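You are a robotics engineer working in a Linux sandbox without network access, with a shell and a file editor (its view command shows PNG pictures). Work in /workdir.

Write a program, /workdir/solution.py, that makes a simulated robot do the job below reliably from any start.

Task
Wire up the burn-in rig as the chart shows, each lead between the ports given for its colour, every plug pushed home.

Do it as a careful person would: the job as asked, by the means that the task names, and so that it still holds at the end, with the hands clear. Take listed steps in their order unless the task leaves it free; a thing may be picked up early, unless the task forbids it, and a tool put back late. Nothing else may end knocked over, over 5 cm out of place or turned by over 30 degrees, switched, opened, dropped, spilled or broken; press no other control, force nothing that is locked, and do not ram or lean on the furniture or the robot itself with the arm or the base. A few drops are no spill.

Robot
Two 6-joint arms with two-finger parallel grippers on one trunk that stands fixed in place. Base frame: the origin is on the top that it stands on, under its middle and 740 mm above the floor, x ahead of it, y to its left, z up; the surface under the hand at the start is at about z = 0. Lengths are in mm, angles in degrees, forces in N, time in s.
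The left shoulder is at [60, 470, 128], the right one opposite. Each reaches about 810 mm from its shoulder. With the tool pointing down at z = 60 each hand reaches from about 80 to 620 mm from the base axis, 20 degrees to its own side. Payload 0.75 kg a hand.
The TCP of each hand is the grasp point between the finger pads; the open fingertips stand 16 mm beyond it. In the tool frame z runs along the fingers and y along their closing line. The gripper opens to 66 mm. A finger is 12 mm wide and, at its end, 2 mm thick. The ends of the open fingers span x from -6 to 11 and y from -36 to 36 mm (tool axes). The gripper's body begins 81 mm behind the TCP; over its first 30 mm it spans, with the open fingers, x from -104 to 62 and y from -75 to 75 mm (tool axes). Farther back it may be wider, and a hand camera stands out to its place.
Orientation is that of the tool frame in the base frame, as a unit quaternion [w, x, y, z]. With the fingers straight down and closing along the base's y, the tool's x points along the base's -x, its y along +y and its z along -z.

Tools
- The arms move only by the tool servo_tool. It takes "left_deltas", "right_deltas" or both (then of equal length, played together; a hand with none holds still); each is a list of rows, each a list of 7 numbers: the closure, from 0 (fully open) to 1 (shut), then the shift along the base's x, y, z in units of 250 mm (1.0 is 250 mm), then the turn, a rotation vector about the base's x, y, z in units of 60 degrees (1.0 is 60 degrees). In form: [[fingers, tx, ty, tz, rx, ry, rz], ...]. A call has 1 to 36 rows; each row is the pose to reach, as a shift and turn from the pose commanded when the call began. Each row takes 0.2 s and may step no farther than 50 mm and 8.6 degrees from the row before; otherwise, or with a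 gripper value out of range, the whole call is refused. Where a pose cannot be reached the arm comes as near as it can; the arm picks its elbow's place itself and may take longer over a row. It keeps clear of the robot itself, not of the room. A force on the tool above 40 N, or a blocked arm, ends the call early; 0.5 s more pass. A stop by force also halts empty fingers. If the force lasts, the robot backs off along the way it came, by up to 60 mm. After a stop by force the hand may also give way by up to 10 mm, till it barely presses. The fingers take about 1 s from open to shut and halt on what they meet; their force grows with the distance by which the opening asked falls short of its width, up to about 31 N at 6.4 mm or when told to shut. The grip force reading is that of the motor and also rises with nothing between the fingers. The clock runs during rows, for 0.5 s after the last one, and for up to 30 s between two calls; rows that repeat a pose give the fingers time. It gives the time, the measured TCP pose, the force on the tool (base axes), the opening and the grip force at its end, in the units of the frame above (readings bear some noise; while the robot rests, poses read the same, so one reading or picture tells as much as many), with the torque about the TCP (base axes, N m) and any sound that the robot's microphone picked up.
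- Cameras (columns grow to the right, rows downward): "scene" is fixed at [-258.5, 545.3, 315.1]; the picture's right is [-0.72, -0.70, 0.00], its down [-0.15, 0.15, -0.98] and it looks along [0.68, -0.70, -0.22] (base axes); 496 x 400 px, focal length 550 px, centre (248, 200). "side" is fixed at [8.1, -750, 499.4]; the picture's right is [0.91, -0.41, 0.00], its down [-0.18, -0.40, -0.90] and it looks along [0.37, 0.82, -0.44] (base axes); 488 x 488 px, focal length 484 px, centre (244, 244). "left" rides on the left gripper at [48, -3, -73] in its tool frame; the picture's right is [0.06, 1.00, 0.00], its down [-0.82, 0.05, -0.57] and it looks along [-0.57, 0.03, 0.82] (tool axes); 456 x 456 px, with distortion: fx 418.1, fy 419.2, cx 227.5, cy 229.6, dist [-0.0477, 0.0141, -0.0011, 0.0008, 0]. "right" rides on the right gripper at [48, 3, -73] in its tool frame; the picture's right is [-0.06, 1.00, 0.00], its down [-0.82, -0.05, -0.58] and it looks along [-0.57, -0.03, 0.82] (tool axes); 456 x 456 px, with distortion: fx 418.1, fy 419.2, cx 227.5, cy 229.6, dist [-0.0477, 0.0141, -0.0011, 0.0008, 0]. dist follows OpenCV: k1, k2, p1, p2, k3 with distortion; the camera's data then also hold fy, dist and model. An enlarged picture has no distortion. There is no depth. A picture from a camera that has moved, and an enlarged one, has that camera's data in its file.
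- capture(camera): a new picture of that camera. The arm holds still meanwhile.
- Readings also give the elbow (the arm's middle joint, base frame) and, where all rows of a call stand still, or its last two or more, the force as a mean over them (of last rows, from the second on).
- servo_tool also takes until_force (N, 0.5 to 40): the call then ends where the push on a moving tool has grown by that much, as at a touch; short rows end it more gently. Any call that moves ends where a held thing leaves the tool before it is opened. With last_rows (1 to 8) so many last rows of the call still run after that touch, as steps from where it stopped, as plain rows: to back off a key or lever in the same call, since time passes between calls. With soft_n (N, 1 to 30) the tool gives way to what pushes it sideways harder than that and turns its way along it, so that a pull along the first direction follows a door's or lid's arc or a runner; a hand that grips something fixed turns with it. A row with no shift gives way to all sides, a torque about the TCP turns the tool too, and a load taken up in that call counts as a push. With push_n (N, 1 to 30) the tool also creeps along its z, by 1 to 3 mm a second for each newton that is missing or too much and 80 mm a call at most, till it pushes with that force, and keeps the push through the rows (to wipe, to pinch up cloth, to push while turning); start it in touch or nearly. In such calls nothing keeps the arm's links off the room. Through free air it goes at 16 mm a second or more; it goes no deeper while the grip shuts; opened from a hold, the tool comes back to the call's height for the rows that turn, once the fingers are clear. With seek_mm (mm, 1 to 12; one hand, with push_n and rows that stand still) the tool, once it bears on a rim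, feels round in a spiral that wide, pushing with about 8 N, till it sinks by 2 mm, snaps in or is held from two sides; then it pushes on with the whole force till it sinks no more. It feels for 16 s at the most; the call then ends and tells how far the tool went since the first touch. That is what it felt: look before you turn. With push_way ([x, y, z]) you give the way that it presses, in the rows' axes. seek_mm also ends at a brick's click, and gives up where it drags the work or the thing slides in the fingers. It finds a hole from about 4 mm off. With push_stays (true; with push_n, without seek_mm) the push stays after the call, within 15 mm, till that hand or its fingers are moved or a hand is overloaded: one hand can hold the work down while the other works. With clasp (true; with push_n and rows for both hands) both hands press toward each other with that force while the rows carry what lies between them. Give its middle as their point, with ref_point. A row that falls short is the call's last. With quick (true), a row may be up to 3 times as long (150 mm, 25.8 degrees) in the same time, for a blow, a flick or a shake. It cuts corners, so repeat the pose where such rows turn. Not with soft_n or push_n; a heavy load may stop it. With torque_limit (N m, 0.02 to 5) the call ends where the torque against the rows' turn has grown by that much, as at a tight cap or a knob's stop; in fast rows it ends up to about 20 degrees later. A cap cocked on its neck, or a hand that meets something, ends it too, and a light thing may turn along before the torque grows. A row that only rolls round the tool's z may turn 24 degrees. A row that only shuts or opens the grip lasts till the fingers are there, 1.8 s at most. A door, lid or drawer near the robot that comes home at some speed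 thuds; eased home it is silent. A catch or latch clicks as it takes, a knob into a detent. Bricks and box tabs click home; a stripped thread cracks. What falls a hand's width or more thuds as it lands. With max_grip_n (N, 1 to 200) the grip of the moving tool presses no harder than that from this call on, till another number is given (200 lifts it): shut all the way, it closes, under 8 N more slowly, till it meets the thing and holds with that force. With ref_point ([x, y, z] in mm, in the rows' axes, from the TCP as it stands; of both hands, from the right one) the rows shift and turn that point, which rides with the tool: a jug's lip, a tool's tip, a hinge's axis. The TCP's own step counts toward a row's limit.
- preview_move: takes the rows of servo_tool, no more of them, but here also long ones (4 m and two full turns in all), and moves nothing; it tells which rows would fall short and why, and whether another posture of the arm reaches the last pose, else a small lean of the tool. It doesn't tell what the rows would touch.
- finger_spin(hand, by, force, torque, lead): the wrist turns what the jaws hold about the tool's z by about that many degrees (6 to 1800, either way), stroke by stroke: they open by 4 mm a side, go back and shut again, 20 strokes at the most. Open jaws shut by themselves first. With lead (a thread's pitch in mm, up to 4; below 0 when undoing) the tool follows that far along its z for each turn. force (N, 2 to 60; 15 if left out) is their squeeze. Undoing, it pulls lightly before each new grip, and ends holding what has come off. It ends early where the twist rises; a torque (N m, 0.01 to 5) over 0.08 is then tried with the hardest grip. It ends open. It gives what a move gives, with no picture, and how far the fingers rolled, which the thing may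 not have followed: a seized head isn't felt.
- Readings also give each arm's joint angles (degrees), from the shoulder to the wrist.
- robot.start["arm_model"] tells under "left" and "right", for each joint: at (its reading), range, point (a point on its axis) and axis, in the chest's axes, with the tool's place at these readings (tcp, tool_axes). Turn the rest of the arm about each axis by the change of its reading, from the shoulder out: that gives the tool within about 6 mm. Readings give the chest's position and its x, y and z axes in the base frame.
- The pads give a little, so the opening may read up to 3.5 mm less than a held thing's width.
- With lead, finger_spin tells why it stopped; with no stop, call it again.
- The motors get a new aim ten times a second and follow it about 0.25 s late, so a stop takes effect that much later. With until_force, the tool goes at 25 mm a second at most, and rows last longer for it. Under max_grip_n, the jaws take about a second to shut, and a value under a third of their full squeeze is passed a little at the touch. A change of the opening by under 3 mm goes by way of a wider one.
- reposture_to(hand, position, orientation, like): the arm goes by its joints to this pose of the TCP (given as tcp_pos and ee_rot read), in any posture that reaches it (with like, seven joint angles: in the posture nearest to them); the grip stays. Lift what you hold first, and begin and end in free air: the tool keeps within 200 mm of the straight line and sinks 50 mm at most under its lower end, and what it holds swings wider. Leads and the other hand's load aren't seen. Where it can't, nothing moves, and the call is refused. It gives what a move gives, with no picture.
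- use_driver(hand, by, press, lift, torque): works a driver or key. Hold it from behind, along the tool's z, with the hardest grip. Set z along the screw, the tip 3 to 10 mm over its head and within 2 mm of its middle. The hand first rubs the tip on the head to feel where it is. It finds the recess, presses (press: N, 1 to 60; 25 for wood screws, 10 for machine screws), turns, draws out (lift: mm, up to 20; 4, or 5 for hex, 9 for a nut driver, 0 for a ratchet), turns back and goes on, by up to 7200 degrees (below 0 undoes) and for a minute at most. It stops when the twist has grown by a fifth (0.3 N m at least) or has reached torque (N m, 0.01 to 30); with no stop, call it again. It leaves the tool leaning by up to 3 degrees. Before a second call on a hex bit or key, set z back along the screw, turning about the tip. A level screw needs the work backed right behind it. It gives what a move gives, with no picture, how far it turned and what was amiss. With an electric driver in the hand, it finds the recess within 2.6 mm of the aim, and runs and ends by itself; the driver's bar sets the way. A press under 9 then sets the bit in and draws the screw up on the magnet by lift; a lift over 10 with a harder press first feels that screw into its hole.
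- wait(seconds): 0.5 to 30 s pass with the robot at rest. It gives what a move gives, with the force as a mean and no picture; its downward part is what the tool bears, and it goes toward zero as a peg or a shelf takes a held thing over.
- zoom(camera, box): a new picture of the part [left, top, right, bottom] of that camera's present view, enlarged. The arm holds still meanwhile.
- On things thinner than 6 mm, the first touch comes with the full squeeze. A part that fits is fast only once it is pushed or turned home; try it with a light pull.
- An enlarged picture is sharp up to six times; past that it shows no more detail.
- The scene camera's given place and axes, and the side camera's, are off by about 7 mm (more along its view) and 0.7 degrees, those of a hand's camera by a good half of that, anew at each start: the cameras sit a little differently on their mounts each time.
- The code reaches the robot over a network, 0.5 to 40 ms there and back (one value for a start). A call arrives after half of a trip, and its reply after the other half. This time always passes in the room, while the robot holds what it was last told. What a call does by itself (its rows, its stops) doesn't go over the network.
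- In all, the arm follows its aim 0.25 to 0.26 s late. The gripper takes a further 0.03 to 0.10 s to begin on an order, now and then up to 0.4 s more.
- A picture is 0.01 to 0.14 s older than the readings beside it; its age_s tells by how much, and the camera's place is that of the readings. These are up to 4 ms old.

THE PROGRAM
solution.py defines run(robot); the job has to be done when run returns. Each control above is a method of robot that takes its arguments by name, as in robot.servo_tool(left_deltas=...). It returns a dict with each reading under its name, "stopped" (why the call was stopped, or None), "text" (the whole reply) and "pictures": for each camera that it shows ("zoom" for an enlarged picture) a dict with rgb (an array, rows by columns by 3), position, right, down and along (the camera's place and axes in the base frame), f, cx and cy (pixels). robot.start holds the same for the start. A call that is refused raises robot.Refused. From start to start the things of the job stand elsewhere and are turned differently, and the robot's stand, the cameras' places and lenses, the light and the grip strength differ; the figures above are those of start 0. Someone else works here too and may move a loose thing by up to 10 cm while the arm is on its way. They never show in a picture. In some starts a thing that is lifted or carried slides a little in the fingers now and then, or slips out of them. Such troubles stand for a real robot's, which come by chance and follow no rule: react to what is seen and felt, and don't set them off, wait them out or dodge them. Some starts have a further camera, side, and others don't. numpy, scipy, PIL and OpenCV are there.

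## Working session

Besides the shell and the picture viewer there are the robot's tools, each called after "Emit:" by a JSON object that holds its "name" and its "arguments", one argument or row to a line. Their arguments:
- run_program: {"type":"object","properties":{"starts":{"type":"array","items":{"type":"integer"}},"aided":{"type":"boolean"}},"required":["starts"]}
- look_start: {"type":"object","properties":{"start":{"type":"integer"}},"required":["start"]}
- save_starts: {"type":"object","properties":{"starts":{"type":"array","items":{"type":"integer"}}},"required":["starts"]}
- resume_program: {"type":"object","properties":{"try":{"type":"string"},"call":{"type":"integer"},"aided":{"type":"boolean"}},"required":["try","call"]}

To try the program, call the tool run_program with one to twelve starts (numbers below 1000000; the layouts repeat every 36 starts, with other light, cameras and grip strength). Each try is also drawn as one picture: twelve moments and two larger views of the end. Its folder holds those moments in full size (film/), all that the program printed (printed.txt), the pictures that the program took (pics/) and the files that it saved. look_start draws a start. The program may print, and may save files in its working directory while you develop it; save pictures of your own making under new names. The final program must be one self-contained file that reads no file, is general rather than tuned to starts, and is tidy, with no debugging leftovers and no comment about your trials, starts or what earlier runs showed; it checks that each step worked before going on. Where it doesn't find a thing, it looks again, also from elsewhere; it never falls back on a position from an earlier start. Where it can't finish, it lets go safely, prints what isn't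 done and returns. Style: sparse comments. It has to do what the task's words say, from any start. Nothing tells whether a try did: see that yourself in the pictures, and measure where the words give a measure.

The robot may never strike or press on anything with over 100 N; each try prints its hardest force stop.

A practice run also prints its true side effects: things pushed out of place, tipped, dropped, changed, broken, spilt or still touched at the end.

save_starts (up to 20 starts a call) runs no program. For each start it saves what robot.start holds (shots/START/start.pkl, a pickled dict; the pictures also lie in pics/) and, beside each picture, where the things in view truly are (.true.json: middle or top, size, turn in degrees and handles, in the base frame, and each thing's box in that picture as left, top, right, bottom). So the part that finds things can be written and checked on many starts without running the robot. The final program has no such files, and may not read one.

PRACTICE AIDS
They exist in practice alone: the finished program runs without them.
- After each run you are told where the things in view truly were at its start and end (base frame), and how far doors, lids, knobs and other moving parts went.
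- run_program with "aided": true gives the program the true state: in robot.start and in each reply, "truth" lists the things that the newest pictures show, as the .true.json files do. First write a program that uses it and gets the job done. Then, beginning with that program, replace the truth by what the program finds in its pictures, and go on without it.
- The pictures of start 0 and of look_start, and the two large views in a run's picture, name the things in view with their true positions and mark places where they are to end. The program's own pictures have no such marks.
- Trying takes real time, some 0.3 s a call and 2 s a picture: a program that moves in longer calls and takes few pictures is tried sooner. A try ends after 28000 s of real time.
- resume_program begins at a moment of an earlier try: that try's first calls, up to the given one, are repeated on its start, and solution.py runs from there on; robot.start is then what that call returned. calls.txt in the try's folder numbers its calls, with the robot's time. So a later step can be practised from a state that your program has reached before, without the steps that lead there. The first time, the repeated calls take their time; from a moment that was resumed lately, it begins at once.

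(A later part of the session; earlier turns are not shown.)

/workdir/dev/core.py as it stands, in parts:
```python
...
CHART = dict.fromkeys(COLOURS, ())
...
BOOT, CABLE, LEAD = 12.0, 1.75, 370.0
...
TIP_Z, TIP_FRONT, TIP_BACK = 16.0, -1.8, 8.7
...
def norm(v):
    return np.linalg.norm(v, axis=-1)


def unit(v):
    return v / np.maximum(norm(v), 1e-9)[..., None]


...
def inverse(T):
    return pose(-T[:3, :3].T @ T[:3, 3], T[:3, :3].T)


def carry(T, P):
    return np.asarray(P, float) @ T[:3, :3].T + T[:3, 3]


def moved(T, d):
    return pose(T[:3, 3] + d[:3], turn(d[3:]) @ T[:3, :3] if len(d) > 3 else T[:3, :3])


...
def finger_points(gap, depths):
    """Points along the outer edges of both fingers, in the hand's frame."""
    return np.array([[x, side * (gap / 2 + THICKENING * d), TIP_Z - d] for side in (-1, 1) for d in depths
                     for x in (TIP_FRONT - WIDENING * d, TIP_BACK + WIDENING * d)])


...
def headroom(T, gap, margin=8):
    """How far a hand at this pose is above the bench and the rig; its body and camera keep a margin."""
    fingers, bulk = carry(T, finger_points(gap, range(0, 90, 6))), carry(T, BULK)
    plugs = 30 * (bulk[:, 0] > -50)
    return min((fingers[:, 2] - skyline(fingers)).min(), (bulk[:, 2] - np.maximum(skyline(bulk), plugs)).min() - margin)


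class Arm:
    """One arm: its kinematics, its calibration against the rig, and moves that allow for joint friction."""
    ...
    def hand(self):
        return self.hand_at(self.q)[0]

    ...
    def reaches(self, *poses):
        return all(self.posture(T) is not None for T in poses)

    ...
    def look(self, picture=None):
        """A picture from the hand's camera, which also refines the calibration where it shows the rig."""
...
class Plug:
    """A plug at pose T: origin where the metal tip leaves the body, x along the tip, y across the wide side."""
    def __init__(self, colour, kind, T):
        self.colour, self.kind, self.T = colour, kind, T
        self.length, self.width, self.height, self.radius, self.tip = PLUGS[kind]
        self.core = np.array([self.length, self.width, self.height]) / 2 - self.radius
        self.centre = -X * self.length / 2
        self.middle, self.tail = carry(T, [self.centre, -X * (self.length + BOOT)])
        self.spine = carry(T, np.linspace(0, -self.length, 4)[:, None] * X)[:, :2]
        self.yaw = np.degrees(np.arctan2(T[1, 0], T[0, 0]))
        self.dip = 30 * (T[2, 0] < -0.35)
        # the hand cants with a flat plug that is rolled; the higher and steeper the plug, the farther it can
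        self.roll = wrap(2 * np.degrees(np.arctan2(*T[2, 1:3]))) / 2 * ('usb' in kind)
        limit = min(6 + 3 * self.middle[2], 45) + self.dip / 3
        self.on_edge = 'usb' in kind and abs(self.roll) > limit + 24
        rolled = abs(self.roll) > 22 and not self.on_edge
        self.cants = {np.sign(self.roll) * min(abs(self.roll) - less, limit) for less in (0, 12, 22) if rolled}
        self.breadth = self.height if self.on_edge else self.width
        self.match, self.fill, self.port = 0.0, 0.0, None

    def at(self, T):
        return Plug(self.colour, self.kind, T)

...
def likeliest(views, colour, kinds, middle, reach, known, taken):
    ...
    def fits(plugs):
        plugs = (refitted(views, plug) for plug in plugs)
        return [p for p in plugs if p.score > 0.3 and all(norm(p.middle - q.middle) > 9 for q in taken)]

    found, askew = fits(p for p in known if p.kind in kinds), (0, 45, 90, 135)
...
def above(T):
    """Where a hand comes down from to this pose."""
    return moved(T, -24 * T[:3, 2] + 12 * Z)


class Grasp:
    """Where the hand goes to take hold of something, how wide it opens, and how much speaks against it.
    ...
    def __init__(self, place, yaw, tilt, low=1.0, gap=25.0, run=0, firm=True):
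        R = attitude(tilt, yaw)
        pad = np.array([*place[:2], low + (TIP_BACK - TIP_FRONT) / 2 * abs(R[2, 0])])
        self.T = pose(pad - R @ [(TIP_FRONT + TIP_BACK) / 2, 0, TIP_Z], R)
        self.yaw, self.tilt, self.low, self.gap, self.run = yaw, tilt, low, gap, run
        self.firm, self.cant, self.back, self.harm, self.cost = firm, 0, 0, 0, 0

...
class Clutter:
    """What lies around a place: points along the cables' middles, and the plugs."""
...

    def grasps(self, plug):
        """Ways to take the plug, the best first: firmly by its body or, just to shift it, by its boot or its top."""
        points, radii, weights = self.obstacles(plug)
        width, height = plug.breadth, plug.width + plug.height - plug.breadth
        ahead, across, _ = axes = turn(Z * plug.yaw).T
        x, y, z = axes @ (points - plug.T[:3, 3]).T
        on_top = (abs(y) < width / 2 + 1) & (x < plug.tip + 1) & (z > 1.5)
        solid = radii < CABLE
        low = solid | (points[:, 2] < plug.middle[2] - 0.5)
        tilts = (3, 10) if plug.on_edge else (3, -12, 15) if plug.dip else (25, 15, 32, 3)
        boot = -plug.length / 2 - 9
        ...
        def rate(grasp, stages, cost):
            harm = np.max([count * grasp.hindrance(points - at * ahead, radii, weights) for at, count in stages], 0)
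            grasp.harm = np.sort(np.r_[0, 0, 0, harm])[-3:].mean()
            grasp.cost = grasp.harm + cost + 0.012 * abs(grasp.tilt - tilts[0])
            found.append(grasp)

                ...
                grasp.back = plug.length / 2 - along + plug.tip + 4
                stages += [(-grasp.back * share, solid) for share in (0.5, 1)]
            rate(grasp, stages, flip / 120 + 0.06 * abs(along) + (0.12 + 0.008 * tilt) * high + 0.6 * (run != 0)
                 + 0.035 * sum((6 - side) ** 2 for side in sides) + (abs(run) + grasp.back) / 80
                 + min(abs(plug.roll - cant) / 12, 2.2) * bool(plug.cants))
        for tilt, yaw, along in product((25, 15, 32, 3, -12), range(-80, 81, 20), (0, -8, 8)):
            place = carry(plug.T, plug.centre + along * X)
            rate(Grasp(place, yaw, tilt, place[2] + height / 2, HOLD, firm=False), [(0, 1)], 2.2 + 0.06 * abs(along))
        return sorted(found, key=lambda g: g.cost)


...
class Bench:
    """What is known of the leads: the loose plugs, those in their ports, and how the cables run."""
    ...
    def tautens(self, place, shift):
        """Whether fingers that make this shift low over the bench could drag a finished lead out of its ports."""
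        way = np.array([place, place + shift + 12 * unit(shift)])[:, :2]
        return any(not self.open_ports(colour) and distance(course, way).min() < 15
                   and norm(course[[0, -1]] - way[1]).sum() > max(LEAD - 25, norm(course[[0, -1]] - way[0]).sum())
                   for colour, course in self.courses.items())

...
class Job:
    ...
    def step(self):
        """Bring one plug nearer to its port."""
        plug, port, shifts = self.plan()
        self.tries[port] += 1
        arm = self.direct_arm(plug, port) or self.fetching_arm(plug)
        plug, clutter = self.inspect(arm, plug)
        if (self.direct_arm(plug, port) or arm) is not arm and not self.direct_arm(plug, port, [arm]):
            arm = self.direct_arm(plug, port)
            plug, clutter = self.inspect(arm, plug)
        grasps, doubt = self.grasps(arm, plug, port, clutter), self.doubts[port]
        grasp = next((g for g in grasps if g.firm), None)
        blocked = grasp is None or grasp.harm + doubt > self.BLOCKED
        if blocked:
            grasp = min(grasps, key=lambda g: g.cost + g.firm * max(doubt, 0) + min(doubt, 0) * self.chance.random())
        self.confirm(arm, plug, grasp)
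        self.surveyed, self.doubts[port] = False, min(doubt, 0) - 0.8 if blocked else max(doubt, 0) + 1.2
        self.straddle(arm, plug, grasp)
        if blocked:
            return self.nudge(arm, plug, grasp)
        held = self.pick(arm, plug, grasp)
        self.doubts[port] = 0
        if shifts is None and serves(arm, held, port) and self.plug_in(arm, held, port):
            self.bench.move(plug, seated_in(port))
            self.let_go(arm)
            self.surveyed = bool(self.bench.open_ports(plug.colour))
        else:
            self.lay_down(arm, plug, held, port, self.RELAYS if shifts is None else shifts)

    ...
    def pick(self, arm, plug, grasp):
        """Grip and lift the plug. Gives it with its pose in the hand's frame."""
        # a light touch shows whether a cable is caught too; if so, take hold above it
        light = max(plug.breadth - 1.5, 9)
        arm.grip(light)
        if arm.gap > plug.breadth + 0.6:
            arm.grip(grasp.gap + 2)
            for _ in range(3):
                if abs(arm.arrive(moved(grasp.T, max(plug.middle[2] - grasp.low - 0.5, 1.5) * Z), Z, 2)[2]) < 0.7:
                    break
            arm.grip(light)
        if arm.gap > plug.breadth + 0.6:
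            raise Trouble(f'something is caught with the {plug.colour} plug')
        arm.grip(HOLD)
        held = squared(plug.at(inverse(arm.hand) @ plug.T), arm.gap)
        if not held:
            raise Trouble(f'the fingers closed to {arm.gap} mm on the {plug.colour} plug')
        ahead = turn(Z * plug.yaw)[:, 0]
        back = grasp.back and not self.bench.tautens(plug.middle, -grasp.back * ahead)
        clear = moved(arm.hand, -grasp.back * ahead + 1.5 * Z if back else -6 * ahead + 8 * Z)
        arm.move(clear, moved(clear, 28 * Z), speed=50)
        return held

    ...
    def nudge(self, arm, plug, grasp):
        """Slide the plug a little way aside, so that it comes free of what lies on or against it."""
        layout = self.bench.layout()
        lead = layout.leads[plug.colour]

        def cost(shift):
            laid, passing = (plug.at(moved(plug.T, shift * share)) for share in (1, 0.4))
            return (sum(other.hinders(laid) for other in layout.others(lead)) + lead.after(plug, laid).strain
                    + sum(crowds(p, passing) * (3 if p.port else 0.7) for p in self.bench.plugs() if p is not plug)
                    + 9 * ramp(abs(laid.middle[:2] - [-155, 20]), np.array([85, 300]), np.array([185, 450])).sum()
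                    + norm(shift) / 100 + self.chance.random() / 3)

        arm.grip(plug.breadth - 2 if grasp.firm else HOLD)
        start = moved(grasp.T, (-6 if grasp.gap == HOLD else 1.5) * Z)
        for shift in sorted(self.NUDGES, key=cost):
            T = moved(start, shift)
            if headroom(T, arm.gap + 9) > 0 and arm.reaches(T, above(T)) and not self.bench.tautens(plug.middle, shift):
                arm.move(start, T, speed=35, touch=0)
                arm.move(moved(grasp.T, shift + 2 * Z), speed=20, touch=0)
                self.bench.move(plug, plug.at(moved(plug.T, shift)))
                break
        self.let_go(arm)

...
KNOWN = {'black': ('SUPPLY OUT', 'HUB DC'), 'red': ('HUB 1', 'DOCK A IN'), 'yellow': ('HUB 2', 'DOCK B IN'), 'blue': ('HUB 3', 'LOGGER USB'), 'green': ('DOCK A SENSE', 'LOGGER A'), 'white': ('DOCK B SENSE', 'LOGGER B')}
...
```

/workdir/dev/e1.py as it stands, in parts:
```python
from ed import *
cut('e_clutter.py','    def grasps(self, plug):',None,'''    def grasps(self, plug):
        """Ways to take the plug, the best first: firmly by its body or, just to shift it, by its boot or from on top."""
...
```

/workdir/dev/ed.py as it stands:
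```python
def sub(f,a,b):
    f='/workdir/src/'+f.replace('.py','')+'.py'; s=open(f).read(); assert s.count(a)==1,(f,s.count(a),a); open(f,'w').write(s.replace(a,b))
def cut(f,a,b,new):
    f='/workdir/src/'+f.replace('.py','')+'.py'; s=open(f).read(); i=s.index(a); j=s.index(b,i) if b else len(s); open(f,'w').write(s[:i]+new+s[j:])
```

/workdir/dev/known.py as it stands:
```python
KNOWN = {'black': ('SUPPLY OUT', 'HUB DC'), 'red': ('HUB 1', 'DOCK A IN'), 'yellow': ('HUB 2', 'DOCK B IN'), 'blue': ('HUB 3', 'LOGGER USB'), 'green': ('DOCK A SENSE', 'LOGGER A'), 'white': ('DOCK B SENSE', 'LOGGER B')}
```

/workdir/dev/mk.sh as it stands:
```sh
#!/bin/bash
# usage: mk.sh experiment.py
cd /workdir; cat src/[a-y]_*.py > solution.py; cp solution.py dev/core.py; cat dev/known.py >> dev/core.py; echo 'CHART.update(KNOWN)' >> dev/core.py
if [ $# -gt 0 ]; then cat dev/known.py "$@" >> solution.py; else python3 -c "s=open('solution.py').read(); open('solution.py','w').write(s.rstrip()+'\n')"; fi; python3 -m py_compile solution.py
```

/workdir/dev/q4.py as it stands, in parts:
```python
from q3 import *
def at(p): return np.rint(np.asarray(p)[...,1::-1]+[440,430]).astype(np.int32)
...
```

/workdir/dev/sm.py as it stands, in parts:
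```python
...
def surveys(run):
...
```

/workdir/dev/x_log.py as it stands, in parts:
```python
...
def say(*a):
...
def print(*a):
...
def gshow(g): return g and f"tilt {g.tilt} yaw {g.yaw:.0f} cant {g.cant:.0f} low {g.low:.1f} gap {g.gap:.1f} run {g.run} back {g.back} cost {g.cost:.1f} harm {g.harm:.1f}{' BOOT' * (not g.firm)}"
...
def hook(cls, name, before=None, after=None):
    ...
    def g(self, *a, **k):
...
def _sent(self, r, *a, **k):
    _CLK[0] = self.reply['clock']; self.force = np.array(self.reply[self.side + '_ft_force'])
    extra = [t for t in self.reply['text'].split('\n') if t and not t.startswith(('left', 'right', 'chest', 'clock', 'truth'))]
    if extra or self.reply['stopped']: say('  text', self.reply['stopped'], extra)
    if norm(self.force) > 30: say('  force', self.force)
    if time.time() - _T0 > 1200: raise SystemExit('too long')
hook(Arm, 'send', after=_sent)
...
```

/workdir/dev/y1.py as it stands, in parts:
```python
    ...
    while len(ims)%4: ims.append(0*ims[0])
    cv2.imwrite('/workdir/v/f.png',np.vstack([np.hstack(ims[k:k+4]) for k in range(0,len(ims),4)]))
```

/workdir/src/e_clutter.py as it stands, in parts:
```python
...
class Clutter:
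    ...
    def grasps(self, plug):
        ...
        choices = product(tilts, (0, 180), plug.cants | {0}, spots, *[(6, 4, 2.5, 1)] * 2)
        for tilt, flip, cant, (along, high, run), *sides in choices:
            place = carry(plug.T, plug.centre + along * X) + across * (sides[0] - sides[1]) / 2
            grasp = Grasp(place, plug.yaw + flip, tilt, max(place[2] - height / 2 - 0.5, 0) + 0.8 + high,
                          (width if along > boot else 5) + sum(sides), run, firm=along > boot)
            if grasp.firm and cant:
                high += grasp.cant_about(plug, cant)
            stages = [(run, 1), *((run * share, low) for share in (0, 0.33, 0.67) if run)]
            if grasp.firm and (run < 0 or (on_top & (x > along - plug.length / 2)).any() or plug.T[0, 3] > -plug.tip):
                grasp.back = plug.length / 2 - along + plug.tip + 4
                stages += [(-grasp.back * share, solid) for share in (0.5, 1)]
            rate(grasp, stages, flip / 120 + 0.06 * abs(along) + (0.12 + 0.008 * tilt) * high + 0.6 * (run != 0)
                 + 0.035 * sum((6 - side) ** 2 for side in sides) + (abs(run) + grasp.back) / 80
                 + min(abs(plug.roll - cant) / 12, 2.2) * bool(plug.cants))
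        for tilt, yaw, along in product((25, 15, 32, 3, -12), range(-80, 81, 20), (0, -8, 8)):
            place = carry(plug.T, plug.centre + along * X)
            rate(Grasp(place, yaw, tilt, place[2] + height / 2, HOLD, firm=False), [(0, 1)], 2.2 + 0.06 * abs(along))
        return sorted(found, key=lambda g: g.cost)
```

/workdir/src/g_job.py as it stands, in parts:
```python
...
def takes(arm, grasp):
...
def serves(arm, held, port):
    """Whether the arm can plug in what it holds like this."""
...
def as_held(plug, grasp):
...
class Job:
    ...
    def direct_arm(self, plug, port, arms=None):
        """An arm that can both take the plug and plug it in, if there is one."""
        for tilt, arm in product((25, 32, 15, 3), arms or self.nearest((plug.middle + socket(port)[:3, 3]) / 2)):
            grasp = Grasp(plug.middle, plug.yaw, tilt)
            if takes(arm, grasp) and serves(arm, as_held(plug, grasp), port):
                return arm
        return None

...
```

```bash
cd /workdir/dev && python3 - <<'E'
from ed import *
sub('e_clutter', "self.firm, self.cant, self.back, self.harm, self.cost = firm, 0, 0, 0, 0",
    "self.firm, self.by_cable, self.cant, self.back, self.harm, self.cost = firm, False, 0, 0, 0, 0")
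sub('e_clutter', '''    def grasps(self, plug):
        """Ways to take the plug, the best first: firmly by its body or, just to shift it, by its boot or its top."""
''', '''    def trail(self, plug):
        """Places along the cable behind a plug, each with the way in which it runs there."""
        own, place, way = self.points[self.colours == plug.colour], plug.tail, plug.T[:3, 0]
        for _ in range(4):
            near = own[norm(own - place + 12 * way) < 7]
            if len(near) < 3:
                break
            place, way = near.mean(0), unit(place - near.mean(0))
            yield place, way

    def grasps(self, plug):
        """Ways to take the plug, the best first: firmly by its body or, just to shift it, by its boot, top or cable."""
''')
sub('e_clutter', '''        return sorted(found, key=lambda g: g.cost)
''', '''        for (place, way), tilt, flip in product(self.trail(plug), (25, 15, 3, -12), (0, 180)):
            yaw = np.degrees(np.arctan2(way[1], way[0])) + flip
            grasp = Grasp(place, yaw, tilt, max(place[2] - 5, 0.2), 13, firm=False)
            grasp.by_cable = True
            rate(grasp, [(0, norm(np.cross(points - place, way)) > 3.5)], 4.5 + flip / 120)
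        return sorted(found, key=lambda g: g.cost)
''')
sub('d_plug', '''        self.breadth = self.height''', '''        # beside the rig's face it leans away from that
        if self.middle[0] > -32 and abs(T[1, 0]) > 0.6:
            self.cants.add(-25 * np.sign(T[1, 0]))
        self.breadth = self.height''')
sub('g_job', '''            grasp = min(grasps, key=lambda g: g.cost + g.firm * max(doubt, 0) + min(doubt, 0) * self.chance.random())
''', '''            grasp = min(grasps, key=lambda g: g.cost + g.firm * max(doubt, 0)
                        + min(doubt, 0) * (self.chance.random() + 2 * g.by_cable * (self.tries[port] % 2)))
''')
sub('g_job', '''        for shift in sorted(self.NUDGES, key=cost):
            T = moved(start, shift)
            if headroom(T, arm.gap + 9) > 0 and arm.reaches(T, above(T)) and not self.bench.tautens(plug.middle, shift):
''', '''        tips = carry(start, TIP_Z * Z)
        for shift in sorted(self.NUDGES * (2.5 if grasp.by_cable else 1), key=cost):
            T = moved(start, shift)
            if headroom(T, arm.gap + 9) > 0 and arm.reaches(T, above(T)) and not self.bench.tautens(tips, shift):
''')
E
cat > x_open.py <<'E'
_OPEN = ['HUB DC']
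_note = Bench.note
def _lg(s, arm):
    if arm.hand[2, 3] < 70: arm.look(); say('  before let go', arm.hand[:3, 3], arm.gap, arm.force)
hook(Job, 'let_go', before=_lg, after=lambda s, r, arm: arm.look())
def _preset(s, r): s.doubts['HUB DC'] = -1.6
hook(Job, 'begin', after=_preset)
hook(Job, 'grasps', after=lambda s, r, *a: [say('   option', gshow(g), 'CABLE' * g.by_cable) for g in [*[g for g in r if g.firm][:3], *[g for g in r if g.by_cable][:2]]])
hook(Bench, 'tautens', after=lambda s, r, p, sh: r and say('   tautens', sh))
def _stop(s, r, *a):
    if r: raise SystemExit
hook(Job, 'plug_in', after=_stop)
def _rc(s): CHART.update(KNOWN)
E
sed -i 's/time.time() - _T0 > 1200/time.time() - _T0 > 800/' x_log.py; cd ..; dev/mk.sh dev/x_log.py dev/x_open.py dev/x_res.py
```

```text
(no output)
```

```bash
cd /workdir/dev && python3 - <<'E'
from ed import *
sub('d_plug', '''        if self.middle[0] > -32 and abs(T[1, 0]) > 0.6:
''', '''        self.cornered = self.middle[0] > -32 and abs(T[1, 0]) > 0.6
        if self.cornered:
''')
sub('g_job', '''        back = grasp.back and not self.bench.tautens(plug.middle, -grasp.back * ahead)
        clear = moved(arm.hand, -grasp.back * ahead + 1.5 * Z if back else -6 * ahead + 8 * Z)
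''', '''        back = -40 * X if plug.cornered else -grasp.back * ahead
        slides = back.any() and not self.bench.tautens(plug.middle, back)
        clear = moved(arm.hand, back + 1.5 * Z if slides else -6 * ahead + 8 * Z)
''')
E
cd ..; dev/mk.sh dev/x_log.py dev/x_open.py dev/x_res.py; cd dev; python3 w6.py | head -3
```

```text
033_start380820 221 [-128.2 -211.7    8.1] y-5 r141 p1 s0.95 edge False | cant -30 tilt 3 gap 23 cost 1.4 harm 0.0 serves True mid in hand [ 3.3  1.  14.2] room 1.0
033_start380820 234 [-125.4 -199.4    7.4] y3 r152 p-0 s0.93 edge False | cant -28 tilt 3 gap 23 cost 0.8 harm 0.0 serves True mid in hand [ 3.2  1.  14.7] room 1.0
033_start380820 247 [-124.5 -187.7    8. ] y9 r-31 p-1 s0.94 edge False | cant -30 tilt 25 gap 23 cost 0.9 harm 0.0 serves True mid in hand [ 3.4  1.  16.2] room 1.0
```

Emit:
{"name": "resume_program", "arguments": {
  "try": "037_start922467",
  "call": 441
}}

```text
start 922467: the program ran to its end; ended at 763 s after 3 calls; force stops 0; side effects: none; picture: runs/038_start922467/film.png
truly, at the start (base frame, mm): black lead middle [252.0, 173.0, 4.0]; black plug middle [369.0, 133.0, 6.0], turned -122.0 degrees; black plug middle [341.0, 99.0, 6.0], turned -113.0 degrees; red lead middle [309.0, -59.0, 2.0]; red plug middle [428.0, -79.0, 5.0], turned -111.0 degrees; red plug middle [413.0, -122.0, 5.0], turned -111.0 degrees; yellow lead middle [299.0, 182.0, 4.0]; yellow plug middle [401.0, 241.0, 5.0], turned -76.0 degrees; yellow plug middle [419.0, 197.0, 5.0], turned -71.0 degrees; blue lead middle [226.0, -209.0, 2.0]; blue plug middle [328.0, -146.0, 5.0], turned -69.0 degrees; blue plug middle [346.0, -188.0, 5.0], turned -69.0 degrees; green lead middle [254.0, 44.0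, 2.0]; green plug middle [371.0, 11.0, 5.0], turned -117.0 degrees; green plug middle [350.0, -31.0, 5.0], turned -117.0 degrees; white lead middle [268.0, -317.0, 2.0]
truly, at the end (base frame, mm): black lead middle [400.0, 107.0, 19.0]; black plug middle [460.0, 219.0, 24.0], turned -87.0 degrees; black plug middle [459.0, -29.0, 6.0], turned -166.0 degrees; red lead middle [368.0, 71.0, 64.0]; red plug middle [459.0, 120.0, 24.0], turned -91.0 degrees; red plug middle [459.0, -12.0, 24.0], turned -110.0 degrees; yellow lead middle [398.0, 38.0, 26.0]; yellow plug middle [459.0, 77.0, 24.0], turned -90.0 degrees; yellow plug middle [460.0, -107.0, 24.0], turned -97.0 degrees; blue lead middle [226.0, -209.0, 2.0]; blue plug middle [328.0, -146.0, 5.0], turned -69.0 degrees; blue plug middle [346.0, -188.0, 5.0], turned -69.0 degrees; green lead middle [352.0, -153.0, 12.0]; green plug middle [463.0, -59.0, 24.0], turned -90.0 degrees; green plug middle [464.0, -246.0, 24.0], turned -90.0 degrees; white lead middle [268.0, -317.0, 2.0]
['stopped', 'text', 'clock', 'left_tcp_pos', 'left_ee_rot', 'left_ft_force', 'left_ft_torque', 'left_finger_gap', 'left_grip_force', 'left_joint angles', 'left_elbow', 'right_tcp_pos', 'right_ee_rot', 'right_ft_force', 'right_ft_torque', 'right_finger_gap', 'right_grip_force', 'right_joint angles', 'right_elbow', 'chest position', 'chest axes', 'taken', 'pictures', 'arm_model']
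```

```bash
cd /workdir; cut -c1-190 runs/038*/say.txt
```

```text
[763s v1] !! too long
[763s v1] END real 914
```

```bash
cd /workdir/dev && cat >> x_open.py <<'E'
_OPEN += [*KNOWN['blue'], *KNOWN['white']]
_op, _ms = Bench.open_ports, Bench.missing
Bench.open_ports = lambda s, c: [] if c in ('blue', 'white') else _op(s, c)
_fc = Bench.follow_cables
def _fc2(s, v):
    Bench.missing = _ms; _fc(s, v); Bench.missing = _ms2
def _ms2(s): return [c for c in _ms(s) if c not in ('blue', 'white')]
Bench.missing, Bench.follow_cables = _ms2, _fc2
Job.STATIONS = {'left': Job.STATIONS['left'][:3], 'right': Job.STATIONS['right'][:2]}
def _t0(s, *a):
    global _T0; _T0 = time.time()
hook(Job, '__init__', before=_t0)
E
sed -i 's/    if r: raise SystemExit/    if r and a[2] == "HUB DC": raise SystemExit/' x_open.py; sed -i 's/time.time() - _T0 > 800/time.time() - _T0 > 600/' x_log.py; cd ..; dev/mk.sh dev/x_log.py dev/x_open.py dev/x_res.py
```

```text
(no output)
```

Emit:
{"name": "resume_program", "arguments": {
  "try": "037_start922467",
  "call": 441
}}

```text
start 922467: the program ran to its end; ended at 1176 s after 260 calls; force stops 0; side effects: none; picture: runs/039_start922467/film.png
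truly, at the start (base frame, mm): black lead middle [252.0, 173.0, 4.0]; black plug middle [369.0, 133.0, 6.0], turned -122.0 degrees; black plug middle [341.0, 99.0, 6.0], turned -113.0 degrees; red lead middle [309.0, -59.0, 2.0]; red plug middle [428.0, -79.0, 5.0], turned -111.0 degrees; red plug middle [413.0, -122.0, 5.0], turned -111.0 degrees; yellow lead middle [299.0, 182.0, 4.0]; yellow plug middle [401.0, 241.0, 5.0], turned -76.0 degrees; yellow plug middle [419.0, 197.0, 5.0], turned -71.0 degrees; blue lead middle [226.0, -209.0, 2.0]; blue plug middle [328.0, -146.0, 5.0], turned -69.0 degrees; blue plug middle [346.0, -188.0, 5.0], turned -69.0 degrees; green lead middle [254.0, 44.0, 2.0]; green plug middle [371.0, 11.0, 5.0], turned -117.0 degrees; green plug middle [350.0, -31.0, 5.0], turned -117.0 degrees; white lead middle [268.0, -317.0, 2.0]
truly, at the end (base frame, mm): black lead middle [404.0, 107.0, 17.0]; black plug middle [460.0, 219.0, 24.0], turned -86.0 degrees; black plug middle [463.0, -26.0, 6.0], turned -171.0 degrees; red lead middle [347.0, 69.0, 36.0]; red plug middle [459.0, 120.0, 24.0], turned -91.0 degrees; red plug middle [440.0, 13.0, 8.0], turned -149.0 degrees; yellow lead middle [398.0, 36.0, 23.0]; yellow plug middle [459.0, 77.0, 24.0], turned -90.0 degrees; yellow plug middle [460.0, -109.0, 24.0], turned -91.0 degrees; blue lead middle [226.0, -209.0, 2.0]; blue plug middle [328.0, -146.0, 5.0], turned -69.0 degrees; blue plug middle [346.0, -188.0, 5.0], turned -69.0 degrees; green lead middle [353.0, -153.0, 12.0]; green plug middle [463.0, -59.0, 24.0], turned -90.0 degrees; green plug middle [464.0, -246.0, 24.0], turned -90.0 degrees; white lead middle [268.0, -317.0, 2.0]
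['stopped', 'text', 'clock', 'left_tcp_pos', 'left_ee_rot', 'left_ft_force', 'left_ft_torque', 'left_finger_gap', 'left_grip_force', 'left_joint angles', 'left_elbow', 'right_tcp_pos', 'right_ee_rot', 'right_ft_force', 'right_ft_torque', 'right_finger_gap', 'right_grip_force', 'right_joint angles', 'right_elbow', 'chest position', 'chest axes', 'taken', 'pictures', 'arm_model']
Trying again: there is no way to get at the black plug
```

```bash
cd /workdir; cut -c1-190 runs/039*/say.txt
```

```text
[798s v12] begin [-475.4   34.3   -0.8]
[798s v12] CHART ok
[812s v17] survey blac(0,234,-88)
[812s v17]   under
[812s v17] PLAN blac(0,234,-88) HUB DC  outlook 0.0 real 74
[824s v20]   seen left black dc [6.4, 231.2, 7.8] y-81 r-1 p-5 m0.61 f1.00
[824s v20] !! Trying again: there is no way to get at the black plug
[842s v27] survey blac(-15,5,-51)
[842s v27]   under bla<red:-2/2 bla<yel:-1/1 red<bla:-1/1
[842s v27] PLAN blac(-15,5,-51) HUB DC  outlook 6.8 real 117
[853s v30]   seen right black dc [-12.1, 9.2, 6.0] y-79 r12 p9 m0.74 f0.98
[853s v30]    option tilt 15 yaw -79 cant 25 low 0.8 gap 20.0 run 0 back 28.0 cost 20.9 harm 17.0 
[853s v30]    option tilt 3 yaw -79 cant 25 low 4.1 gap 20.5 run 0 back 33.0 cost 21.3 harm 17.0 
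[853s v30]    option tilt 3 yaw 101 cant 25 low 4.1 gap 19.0 run 0 back 33.0 cost 23.2 harm 17.0 
[862s v31]   pick tilt 25 yaw 40 cant 0 low 12.8 gap 2.2 run 0 back 0 cost 2.7 harm 0.1 BOOT
[864s v31]   !! blocked [-13.3  -0.9  30.9] [-0.4  1.8  5.8  0.2 -0.5  0.2] [-9.3 -7.2  5.6]
[868s v31]   !! blocked [-13.3  -0.9  30.9] [-0.1  1.5  7.   0.4 -0.2 -0.3] [-10.3  -8.3   4.8]
[870s v31]   !! blocked [-13.3  -0.9  30.9] [-1.   1.5  7.   0.6 -0.1 -0.1] [-10.9  -9.5   6. ]
[870s v31]   NUDGE
[871s v31]   grip 2.2 1.7 0.0 low 16.4
[874s v31]   text None ['heard: pop']
[875s v31]   LAY blac(-37,49,-79,m0.00)
[875s v32]   before let go [-38.7  39.1  31. ] 1.7 [-0.5 -0.8 -2.2]
[877s v32]   grip 10.7 10.9 0.1 low 13.6
[878s v33] check 7
[890s v37]   PRESS DOCK B IN -0.1 yellow usb-c [-13.0, -74.4, 24.2] y-6 r2 p-1 m0.95 f1.00
[890s v37]    option tilt 25 yaw -6 cant 0 low 20.0 gap 25.0 run 0 back 23.5 cost 0.3 harm 0.0 
[890s v37]    option tilt 32 yaw -6 cant 0 low 20.0 gap 25.0 run 0 back 23.5 cost 0.4 harm 0.0 
[890s v37]    option tilt 15 yaw -6 cant 0 low 20.0 gap 25.0 run 0 back 23.5 cost 0.4 harm 0.0 
[890s v37]    option tilt 15 yaw -79 cant 0 low 17.5 gap 13.0 run 0 back 0 cost 4.6 harm 0.0 BOOT CABLE
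[890s v37]    option tilt 15 yaw -79 cant 0 low 17.9 gap 13.0 run 0 back 0 cost 4.6 harm 0.0 BOOT CABLE
[895s v37]   pick tilt 25 yaw -6 cant 0 low 20.0 gap 25.0 run 0 back 23.5 cost 0.3 harm 0.0
[897s v37]   down [-16.6 -74.   38.2] [ 0.4  0.4  0.6  0.1  0.1 -0.1] [-2.5 -2.7  0.2]
[898s v37]   grip 2.2 11.9 29.7 low 20.6
[901s v37]   press 5.0 None [-8.6 -1.9  1. ]
[902s v37]   press 9.0 None [-14.   -0.5   0.9]
[904s v37]   press 12.0 None [-17.8  -1.7   2.7]
[904s v38]   before let go [-15.5 -75.2  38.7] 11.9 [-17.8  -1.7   2.7]
[907s v39]   !! port DOCK B IN kept
[912s v41]   !! port DOCK A IN EMPTY
[929s v45] checked False
[944s v50] survey blac(-14,18,108) redc(-18,41,-32)
[944s v50]   under bla<red:-1/1 bla<yel:-1/1 red<yel:-1/1
[944s v50] PLAN blac(-14,18,108) HUB DC  outlook 6.3 real 268
[958s v53]   seen right black dc [-7.6, 15.4, 5.2] y-78 r-2 p0 m0.69 f0.95
[958s v53]    option tilt 15 yaw -78 cant 25 low 4.1 gap 19.0 run 0 back 33.0 cost 11.6 harm 6.5 
[967s v54]   pick tilt 32 yaw 40 cant 0 low 10.7 gap 2.2 run 0 back 0 cost 2.8 harm 0.0 BOOT
[971s v54]   down [-13.6  19.7  28.8] [ 0.2  0.8  1.5  0.1 -0.4  0.1] [-4.9 -4.2  1.7]
[971s v54]   NUDGE
[972s v54]   grip 2.2 2.6 0.1 low 12.1
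[975s v54]   LAY blac(-33,15,-78,m0.00)
[975s v55]   before let go [-38.5  18.8  28.1] 2.6 [ 0.2 -0.3 -2.8]
[977s v55]   grip 11.6 11.6 0.0 low 10.9
[993s v61] survey blac(1,234,-89) redc(-24,42,-39)
[993s v61]   under red<yel:-1/1
[993s v61] PLAN blac(1,234,-89) HUB DC  outlook 0.3 real 345
[1006s v64] !! unseen in inspect
[1021s v69] survey blac(6,244,84,m0.62) redc(-24,42,-40)
[1021s v69]   under red<yel:-1/1
[1021s v69] PLAN blac(6,244,84,m0.62) HUB DC  outlook 0.3 real 385
[1038s v72] !! unseen in inspect
[1054s v77] survey blac(-11,14,109,m0.56) redc(-24,41,-40)
[1054s v77]   under bla<red:-1/1 bla<yel:-1/1 red<yel:-1/1
[1054s v77] PLAN blac(-11,14,109,m0.56) HUB DC  outlook 6.2 real 425
[1065s v80]   seen right black dc [-7.9, 13.6, 5.8] y-79 r-0 p-2 m0.68 f0.92
[1065s v80]    option tilt 15 yaw -79 cant 25 low 2.6 gap 19.0 run 0 back 33.0 cost 11.6 harm 6.5 
[1075s v81]   pick tilt 15 yaw 0 cant 0 low 11.5 gap 2.2 run 0 back 0 cost 2.8 harm 0.0 BOOT
[1079s v81]   down [-10.2  21.5  29.2] [-0.3  1.  -0.3  0.3  0.2  0.1] [-1.7 -2.9  1.1]
[1079s v81]   NUDGE
[1080s v81]   grip 2.2 3.0 0.1 low 11.1
[1083s v81]   LAY blac(-33,14,-79,m0.00)
[1083s v82]   before let go [-36.   20.6  26.9] 3.0 [-0.3  0.9 -1.8]
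[1085s v82]   grip 12.0 12.2 0.0 low 10.4
[1101s v88] survey blac(-8,9,-76) redc(-30,42,-53)
[1101s v88]   under bla<yel:-1/3 red<bla:1/3 red<yel:-1/1
[1101s v88] PLAN blac(-8,9,-76) HUB DC  outlook 4.4 real 495
[1115s v91]   seen right black dc [-7.9, 8.8, 5.0] y-78 r2 p-0 m0.81 f0.98
[1115s v91]    option tilt 15 yaw -78 cant 25 low 0.8 gap 17.0 run 0 back 33.0 cost 11.5 harm 6.5 
[1124s v92]   pick tilt 32 yaw 40 cant 0 low 10.5 gap 2.2 run 0 back 0 cost 2.3 harm 0.0 BOOT
[1129s v92]   down [-12.1   5.2  28.7] [-1.1  2.2  1.3  0.4  0.2 -0. ] [-9.  -7.8  2.2]
[1129s v92]   NUDGE
[1130s v92]   grip 2.2 2.0 0.0 low 11.8
[1133s v92]   LAY blac(-33,31,-78,m0.00)
[1133s v93]   before let go [-37.6  27.2  26.7] 2.0 [ 1.9  3.4 -2.1]
[1135s v93]   grip 11.0 11.2 0.0 low 9.0
[1150s v99] survey blac(-8,12,-80) redc(-31,48,-55,EDGE)
[1150s v99]   under red<bla:1/5 red<yel:-1/1 yel<bla:1/1
[1150s v99] PLAN blac(-8,12,-80) HUB DC  outlook 1.9 real 570
[1165s v102]   seen right black dc [-7.8, 12.2, 5.5] y-79 r-1 p-1 m0.83 f0.95
[1165s v102]    option tilt 15 yaw -79 cant 25 low 2.6 gap 19.0 run 0 back 33.0 cost 11.6 harm 6.5 
[1174s v103]   pick tilt 15 yaw -79 cant 25 low 2.6 gap 19.0 run 0 back 33.0 cost 11.6 harm 6.5
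[1176s v103] !! too long
[1176s v103] END real 600
```

```bash
cd /workdir/dev && cat > y2.py <<'E'
from sm import *
run=sys.argv[1]; L,S_,A=surveys(run)
ims=[]
for n in map(int,sys.argv[2:]):
    im=np.ascontiguousarray(L[n]['rgb'][::-1,::-1,::-1]); im=(255*(im/255.)**0.75).astype(np.uint8); cv2.putText(im,str(n),(5,445),0,0.7,(0,255,255),2); ims.append(im)
while len(ims)%4: ims.append(0*ims[0])
cv2.imwrite('/workdir/v/f.png',np.vstack([np.hstack(ims[k:k+4]) for k in range(0,len(ims),4)]))
E
python3 y2.py 039_start922467 54 55 56 81 82 83 93 94 100 101 102 103
cat > y3.py <<'E'
from sm import *
L,S_,A=surveys('039_start922467')
J=Job.__new__(Job); J.arms=[]
for a in next(e for e in A if e['tag']=='arms')['arms']:
    arm=Arm.__new__(Arm); arm.__dict__.update(a); J.arms.append(arm)
for e in A:
    if e['tag']=='clutter' and e['n'] in (30,53,102):
        ps=[Plug(*p) for p in e['plugs']]; p=ps.pop(e['target'])
        C=Clutter.__new__(Clutter); C.points,C.colours,C.plugs=e['points'],e['colours'],[p,*ps]
        print(e['n'],p.tail.round(1),[(a.round(1),b.round(2)) for a,b in C.trail(p)])
        own=C.points[C.colours=='black']; print(len(own), own[::max(len(own)//14,1)].round().tolist())
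E
python3 y3.py
```

```text
30 [-17.1  34.4   1.9] [(array([-20.4,  45.7,   2. ]), array([ 0.28, -0.96, -0.01])), (array([-24.7,  56.4,   2.8]), array([ 0.38, -0.92, -0.07])), (array([-30.5,  68. ,   5.2]), array([ 0.44, -0.88, -0.18])), (array([-33.6,  73.2,   7.2]), array([ 0.49, -0.82, -0.31]))]
534 [[-41.0, 69.0, 22.0], [-38.0, 69.0, 17.0], [-36.0, 40.0, 30.0], [-35.0, 43.0, 29.0], [-34.0, 40.0, 29.0], [-34.0, 73.0, 8.0], [-33.0, 71.0, 8.0], [-32.0, 70.0, 8.0], [-31.0, 70.0, 5.0], [-30.0, 70.0, 4.0], [-28.0, 65.0, 4.0], [-25.0, 59.0, 3.0], [-22.0, 54.0, 2.0], [-17.0, -13.0, 18.0], [-12.0, -9.0, 5.0]]
53 [-13.   40.9   5.1] []
313 [[-30.0, 69.0, 16.0], [-27.0, 68.0, 13.0], [-26.0, 67.0, 13.0], [-26.0, 76.0, 8.0], [-25.0, 73.0, 9.0], [-25.0, 80.0, 6.0], [-24.0, 75.0, 7.0], [-24.0, 82.0, 4.0], [-23.0, 75.0, 6.0], [-23.0, 83.0, 2.0], [-22.0, 75.0, 3.0], [-21.0, 69.0, 5.0], [-21.0, 79.0, 2.0], [-19.0, 68.0, 4.0], [-17.0, 65.0, 2.0]]
102 [-12.6  37.7   5.8] []
142 [[-34.0, 57.0, 27.0], [-32.0, 58.0, 24.0], [-31.0, 57.0, 24.0], [-30.0, 56.0, 23.0], [-29.0, 52.0, 24.0], [-28.0, 27.0, 34.0], [-28.0, 50.0, 22.0], [-27.0, 27.0, 32.0], [-27.0, 47.0, 23.0], [-26.0, 28.0, 30.0], [-26.0, 48.0, 21.0], [-25.0, 44.0, 21.0], [-24.0, 40.0, 21.0], [-22.0, 32.0, 21.0], [-21.0, 39.0, 19.0]]
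```

View /workdir/v/f.png

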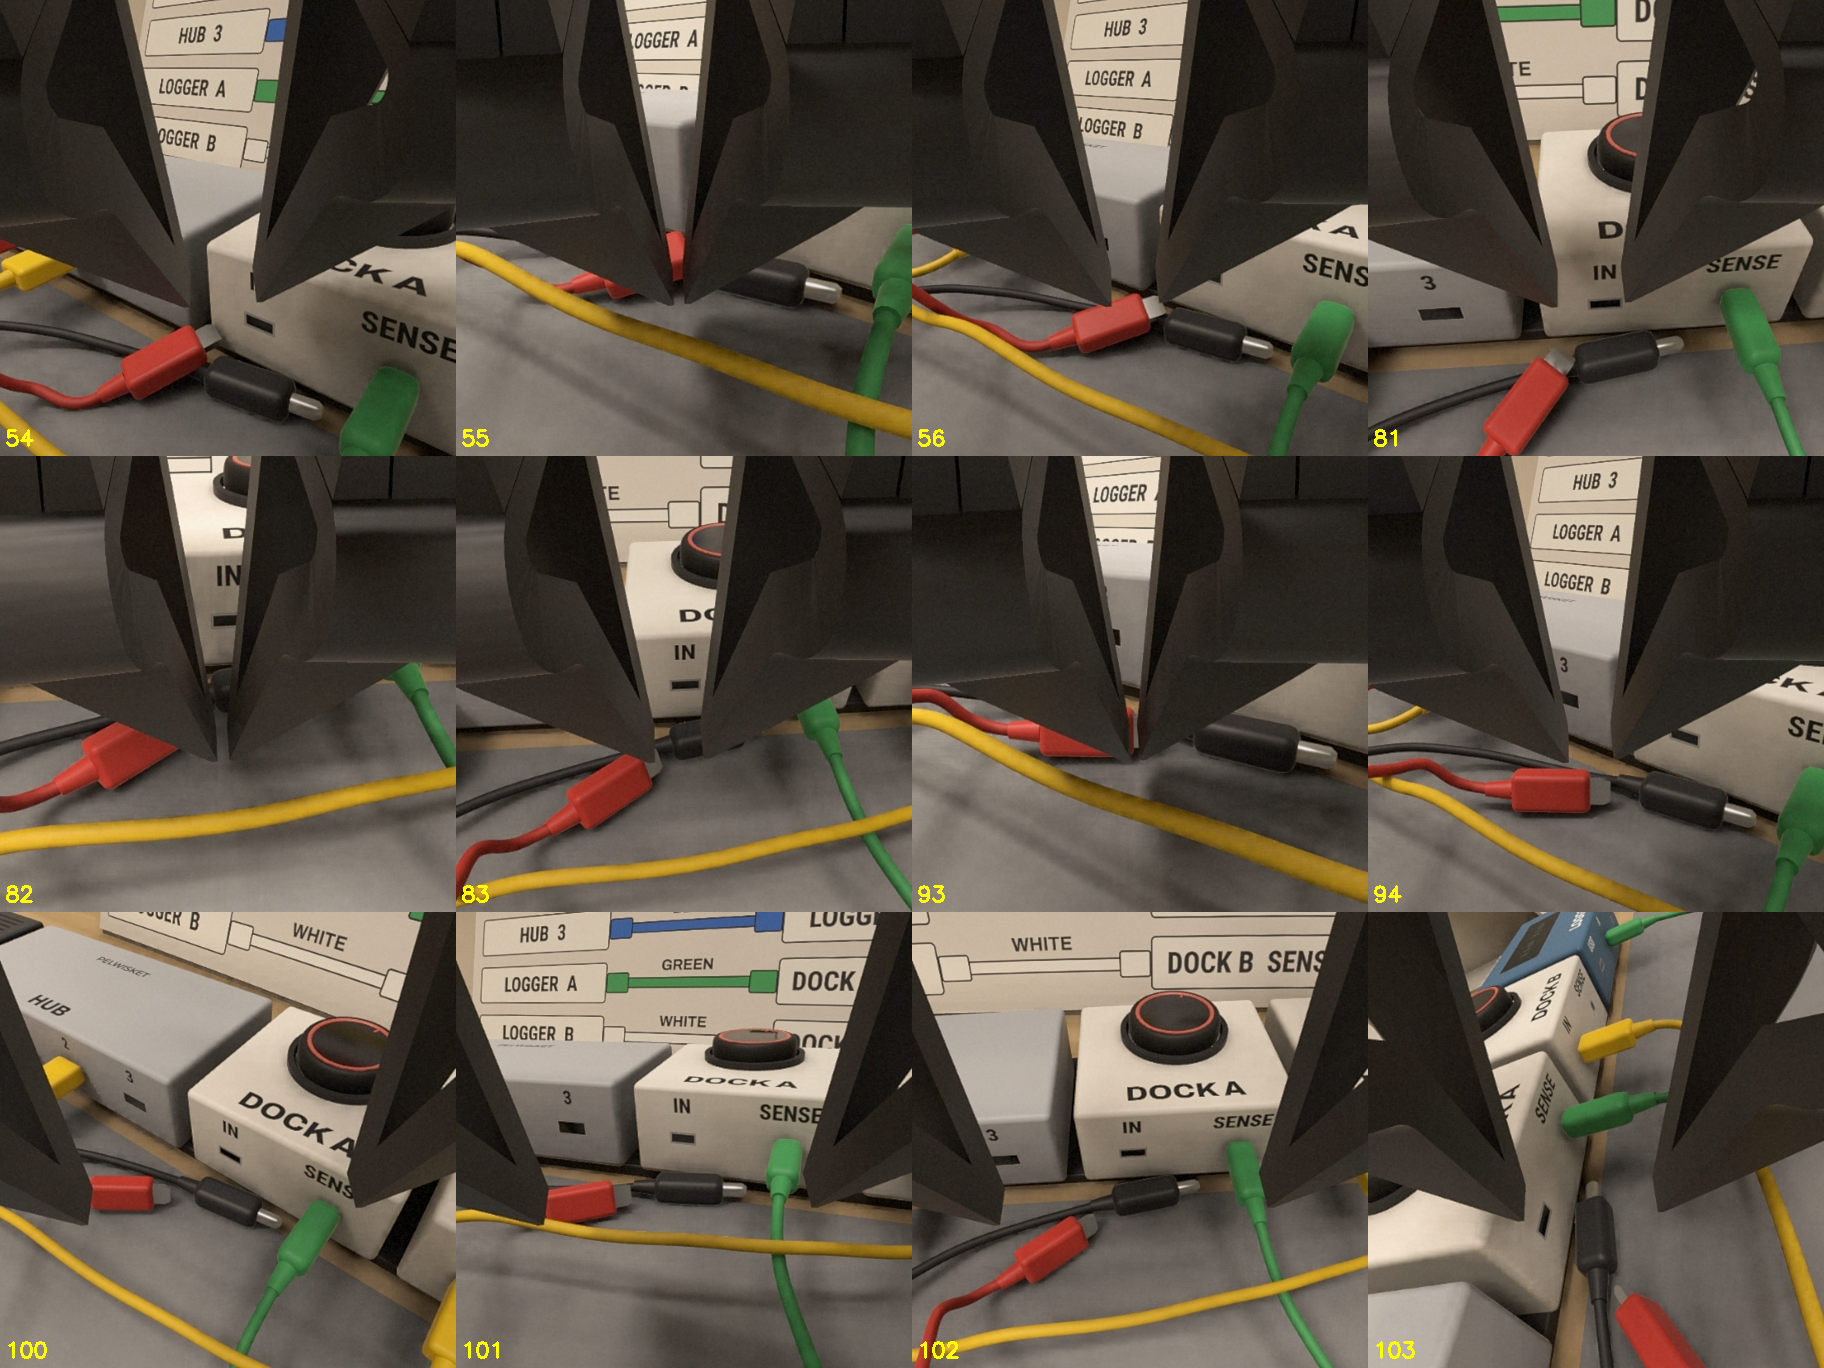

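```bash
cd /workdir && cp old/src_c/e_clutter.py src/e_clutter.py && cp old/src_c/g_job.py src/g_job.py && cd dev && python3 - <<'E'
from ed import *
sub('g_job', '''        back = grasp.back and not self.bench.tautens(plug.middle, -grasp.back * ahead)
        clear = moved(arm.hand, -grasp.back * ahead + 1.5 * Z if back else -6 * ahead + 8 * Z)
''', '''        back = -40 * X if plug.cornered else -grasp.back * ahead
        slides = back.any() and not self.bench.tautens(plug.middle, back)
        clear = moved(arm.hand, back + 1.5 * Z if slides else -6 * ahead + 8 * Z)
''')
sub('g_job', '''            grasp = Grasp(plug.middle, plug.yaw, tilt)
            if takes(arm, grasp) and serves''', '''            grasp = Grasp(plug.middle, plug.yaw, tilt)
            if takes(arm, grasp) and serves''')
sub('g_job', '''        """An arm that can both take the plug and plug it in, if there is one."""
''', '''        """An arm that can both take the plug and plug it in, if there is one."""
        if plug.cornered:
            plug = plug.at(moved(plug.T, -40 * X))
''')
sub('e_clutter', '''            if grasp.firm and (run < 0 or (on_top & (x > along - plug.length / 2)).any() or plug.T[0, 3] > -plug.tip):
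''', '''            hemmed = run < 0 or (on_top & (x > along - plug.length / 2)).any() or plug.T[0, 3] > -plug.tip
            if grasp.firm and hemmed and not plug.cornered:
''')
sub('d_plug', '''        return [p for p in plugs if p.score > 0.3 and all(norm(p.middle - q.middle) > 9 for q in taken)]
''', '''        return [p for p in plugs if p.score > 0.3 and p.middle[0] < -3
                and all(norm(p.middle - q.middle) > 9 for q in taken)]
''')
E
cd ..; dev/mk.sh; cd dev; cat > y3.py <<'E'
from sm import *
def gshow(g): return g and f"tilt {g.tilt} yaw {g.yaw:.0f} cant {g.cant:.0f} low {g.low:.1f} gap {g.gap:.1f} run {g.run} back {g.back} cost {g.cost:.1f} harm {g.harm:.1f}{' BOOT' * (not g.firm)}"
L,S_,A=surveys('039_start922467')
J=Job.__new__(Job); J.arms=[]
for a in next(e for e in A if e['tag']=='arms')['arms']:
    arm=Arm.__new__(Arm); arm.__dict__.update(a); J.arms.append(arm)
for e in A:
    if e['tag']=='clutter' and e['n'] in (30,53,102):
        ps=[Plug(*p) for p in e['plugs']]; p=ps.pop(e['target'])
        for q in ps: q.port = 'x' if q.middle[2]>20 else None
        C=Clutter.__new__(Clutter); C.points,C.colours,C.plugs=e['points'],e['colours'],[p,*ps]
        G0=C.grasps(p); C.grasps=lambda p:G0
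        d=J.direct_arm(p,'HUB DC'); print(e['n'],p.middle.round(1),d and d.side)
        for arm in J.arms:
            G=J.grasps(arm,p,'HUB DC',C)
            for g in [g for g in G if g.firm][:2]: print('  ',arm.side,gshow(g),'serves',serves(arm,as_held(p,g),'HUB DC'),carry(inverse(g.T),p.middle).round(1),'xmax',carry(g.T,finger_points(g.gap,range(0,50,6)))[:,0].max().round(1))
E
time python3 y3.py
```

```text
30 [-12.1   9.2   6. ] left
   left tilt 15 yaw -79 cant 25 low 0.8 gap 20.0 run 0 back 0 cost 20.6 harm 17.0 serves True [ 2.5  0.  16.8] xmax -3.1
   left tilt 25 yaw -79 cant 25 low 4.1 gap 20.0 run 0 back 0 cost 20.8 harm 17.0 serves True [ 3.6  0.  17.5] xmax -3.7
   right tilt 15 yaw -79 cant 25 low 0.8 gap 20.0 run 0 back 0 cost 20.6 harm 17.0 serves False [ 2.5  0.  16.8] xmax -3.1
   right tilt 3 yaw -79 cant 25 low 4.1 gap 20.5 run 0 back 0 cost 20.9 harm 17.0 serves False [-1.6  1.8 16.7] xmax -3.1
53 [-7.6 15.4  5.2] left
   left tilt 25 yaw -78 cant 25 low 2.6 gap 19.0 run 0 back 0 cost 4.8 harm 0.0 serves True [ 3.3  2.5 19.6] xmax -3.0
   left tilt 32 yaw -78 cant 25 low 4.1 gap 19.0 run 0 back 0 cost 5.6 harm 0.4 serves True [ 4.4  2.5 19.9] xmax -3.0
   right tilt 15 yaw -78 cant 25 low 4.1 gap 19.0 run 0 back 0 cost 7.3 harm 2.6 serves False [-1.3  2.5 19.7] xmax -3.1
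102 [-7.8 12.2  5.5] left
   left tilt 15 yaw -79 cant 25 low 2.6 gap 19.0 run 0 back 0 cost 10.5 harm 5.8 serves True [-1.8  2.5 19.4] xmax -3.1
   left tilt 25 yaw -79 cant 25 low 0.8 gap 19.0 run 0 back 0 cost 10.6 harm 5.8 serves True [ 2.4  2.5 19.6] xmax -3.1
   right tilt 15 yaw -79 cant 25 low 2.6 gap 19.0 run 0 back 0 cost 10.5 harm 5.8 serves False [-1.8  2.5 19.4] xmax -3.1
real	0m14.965s
user	0m14.873s
sys	0m0.216s
```

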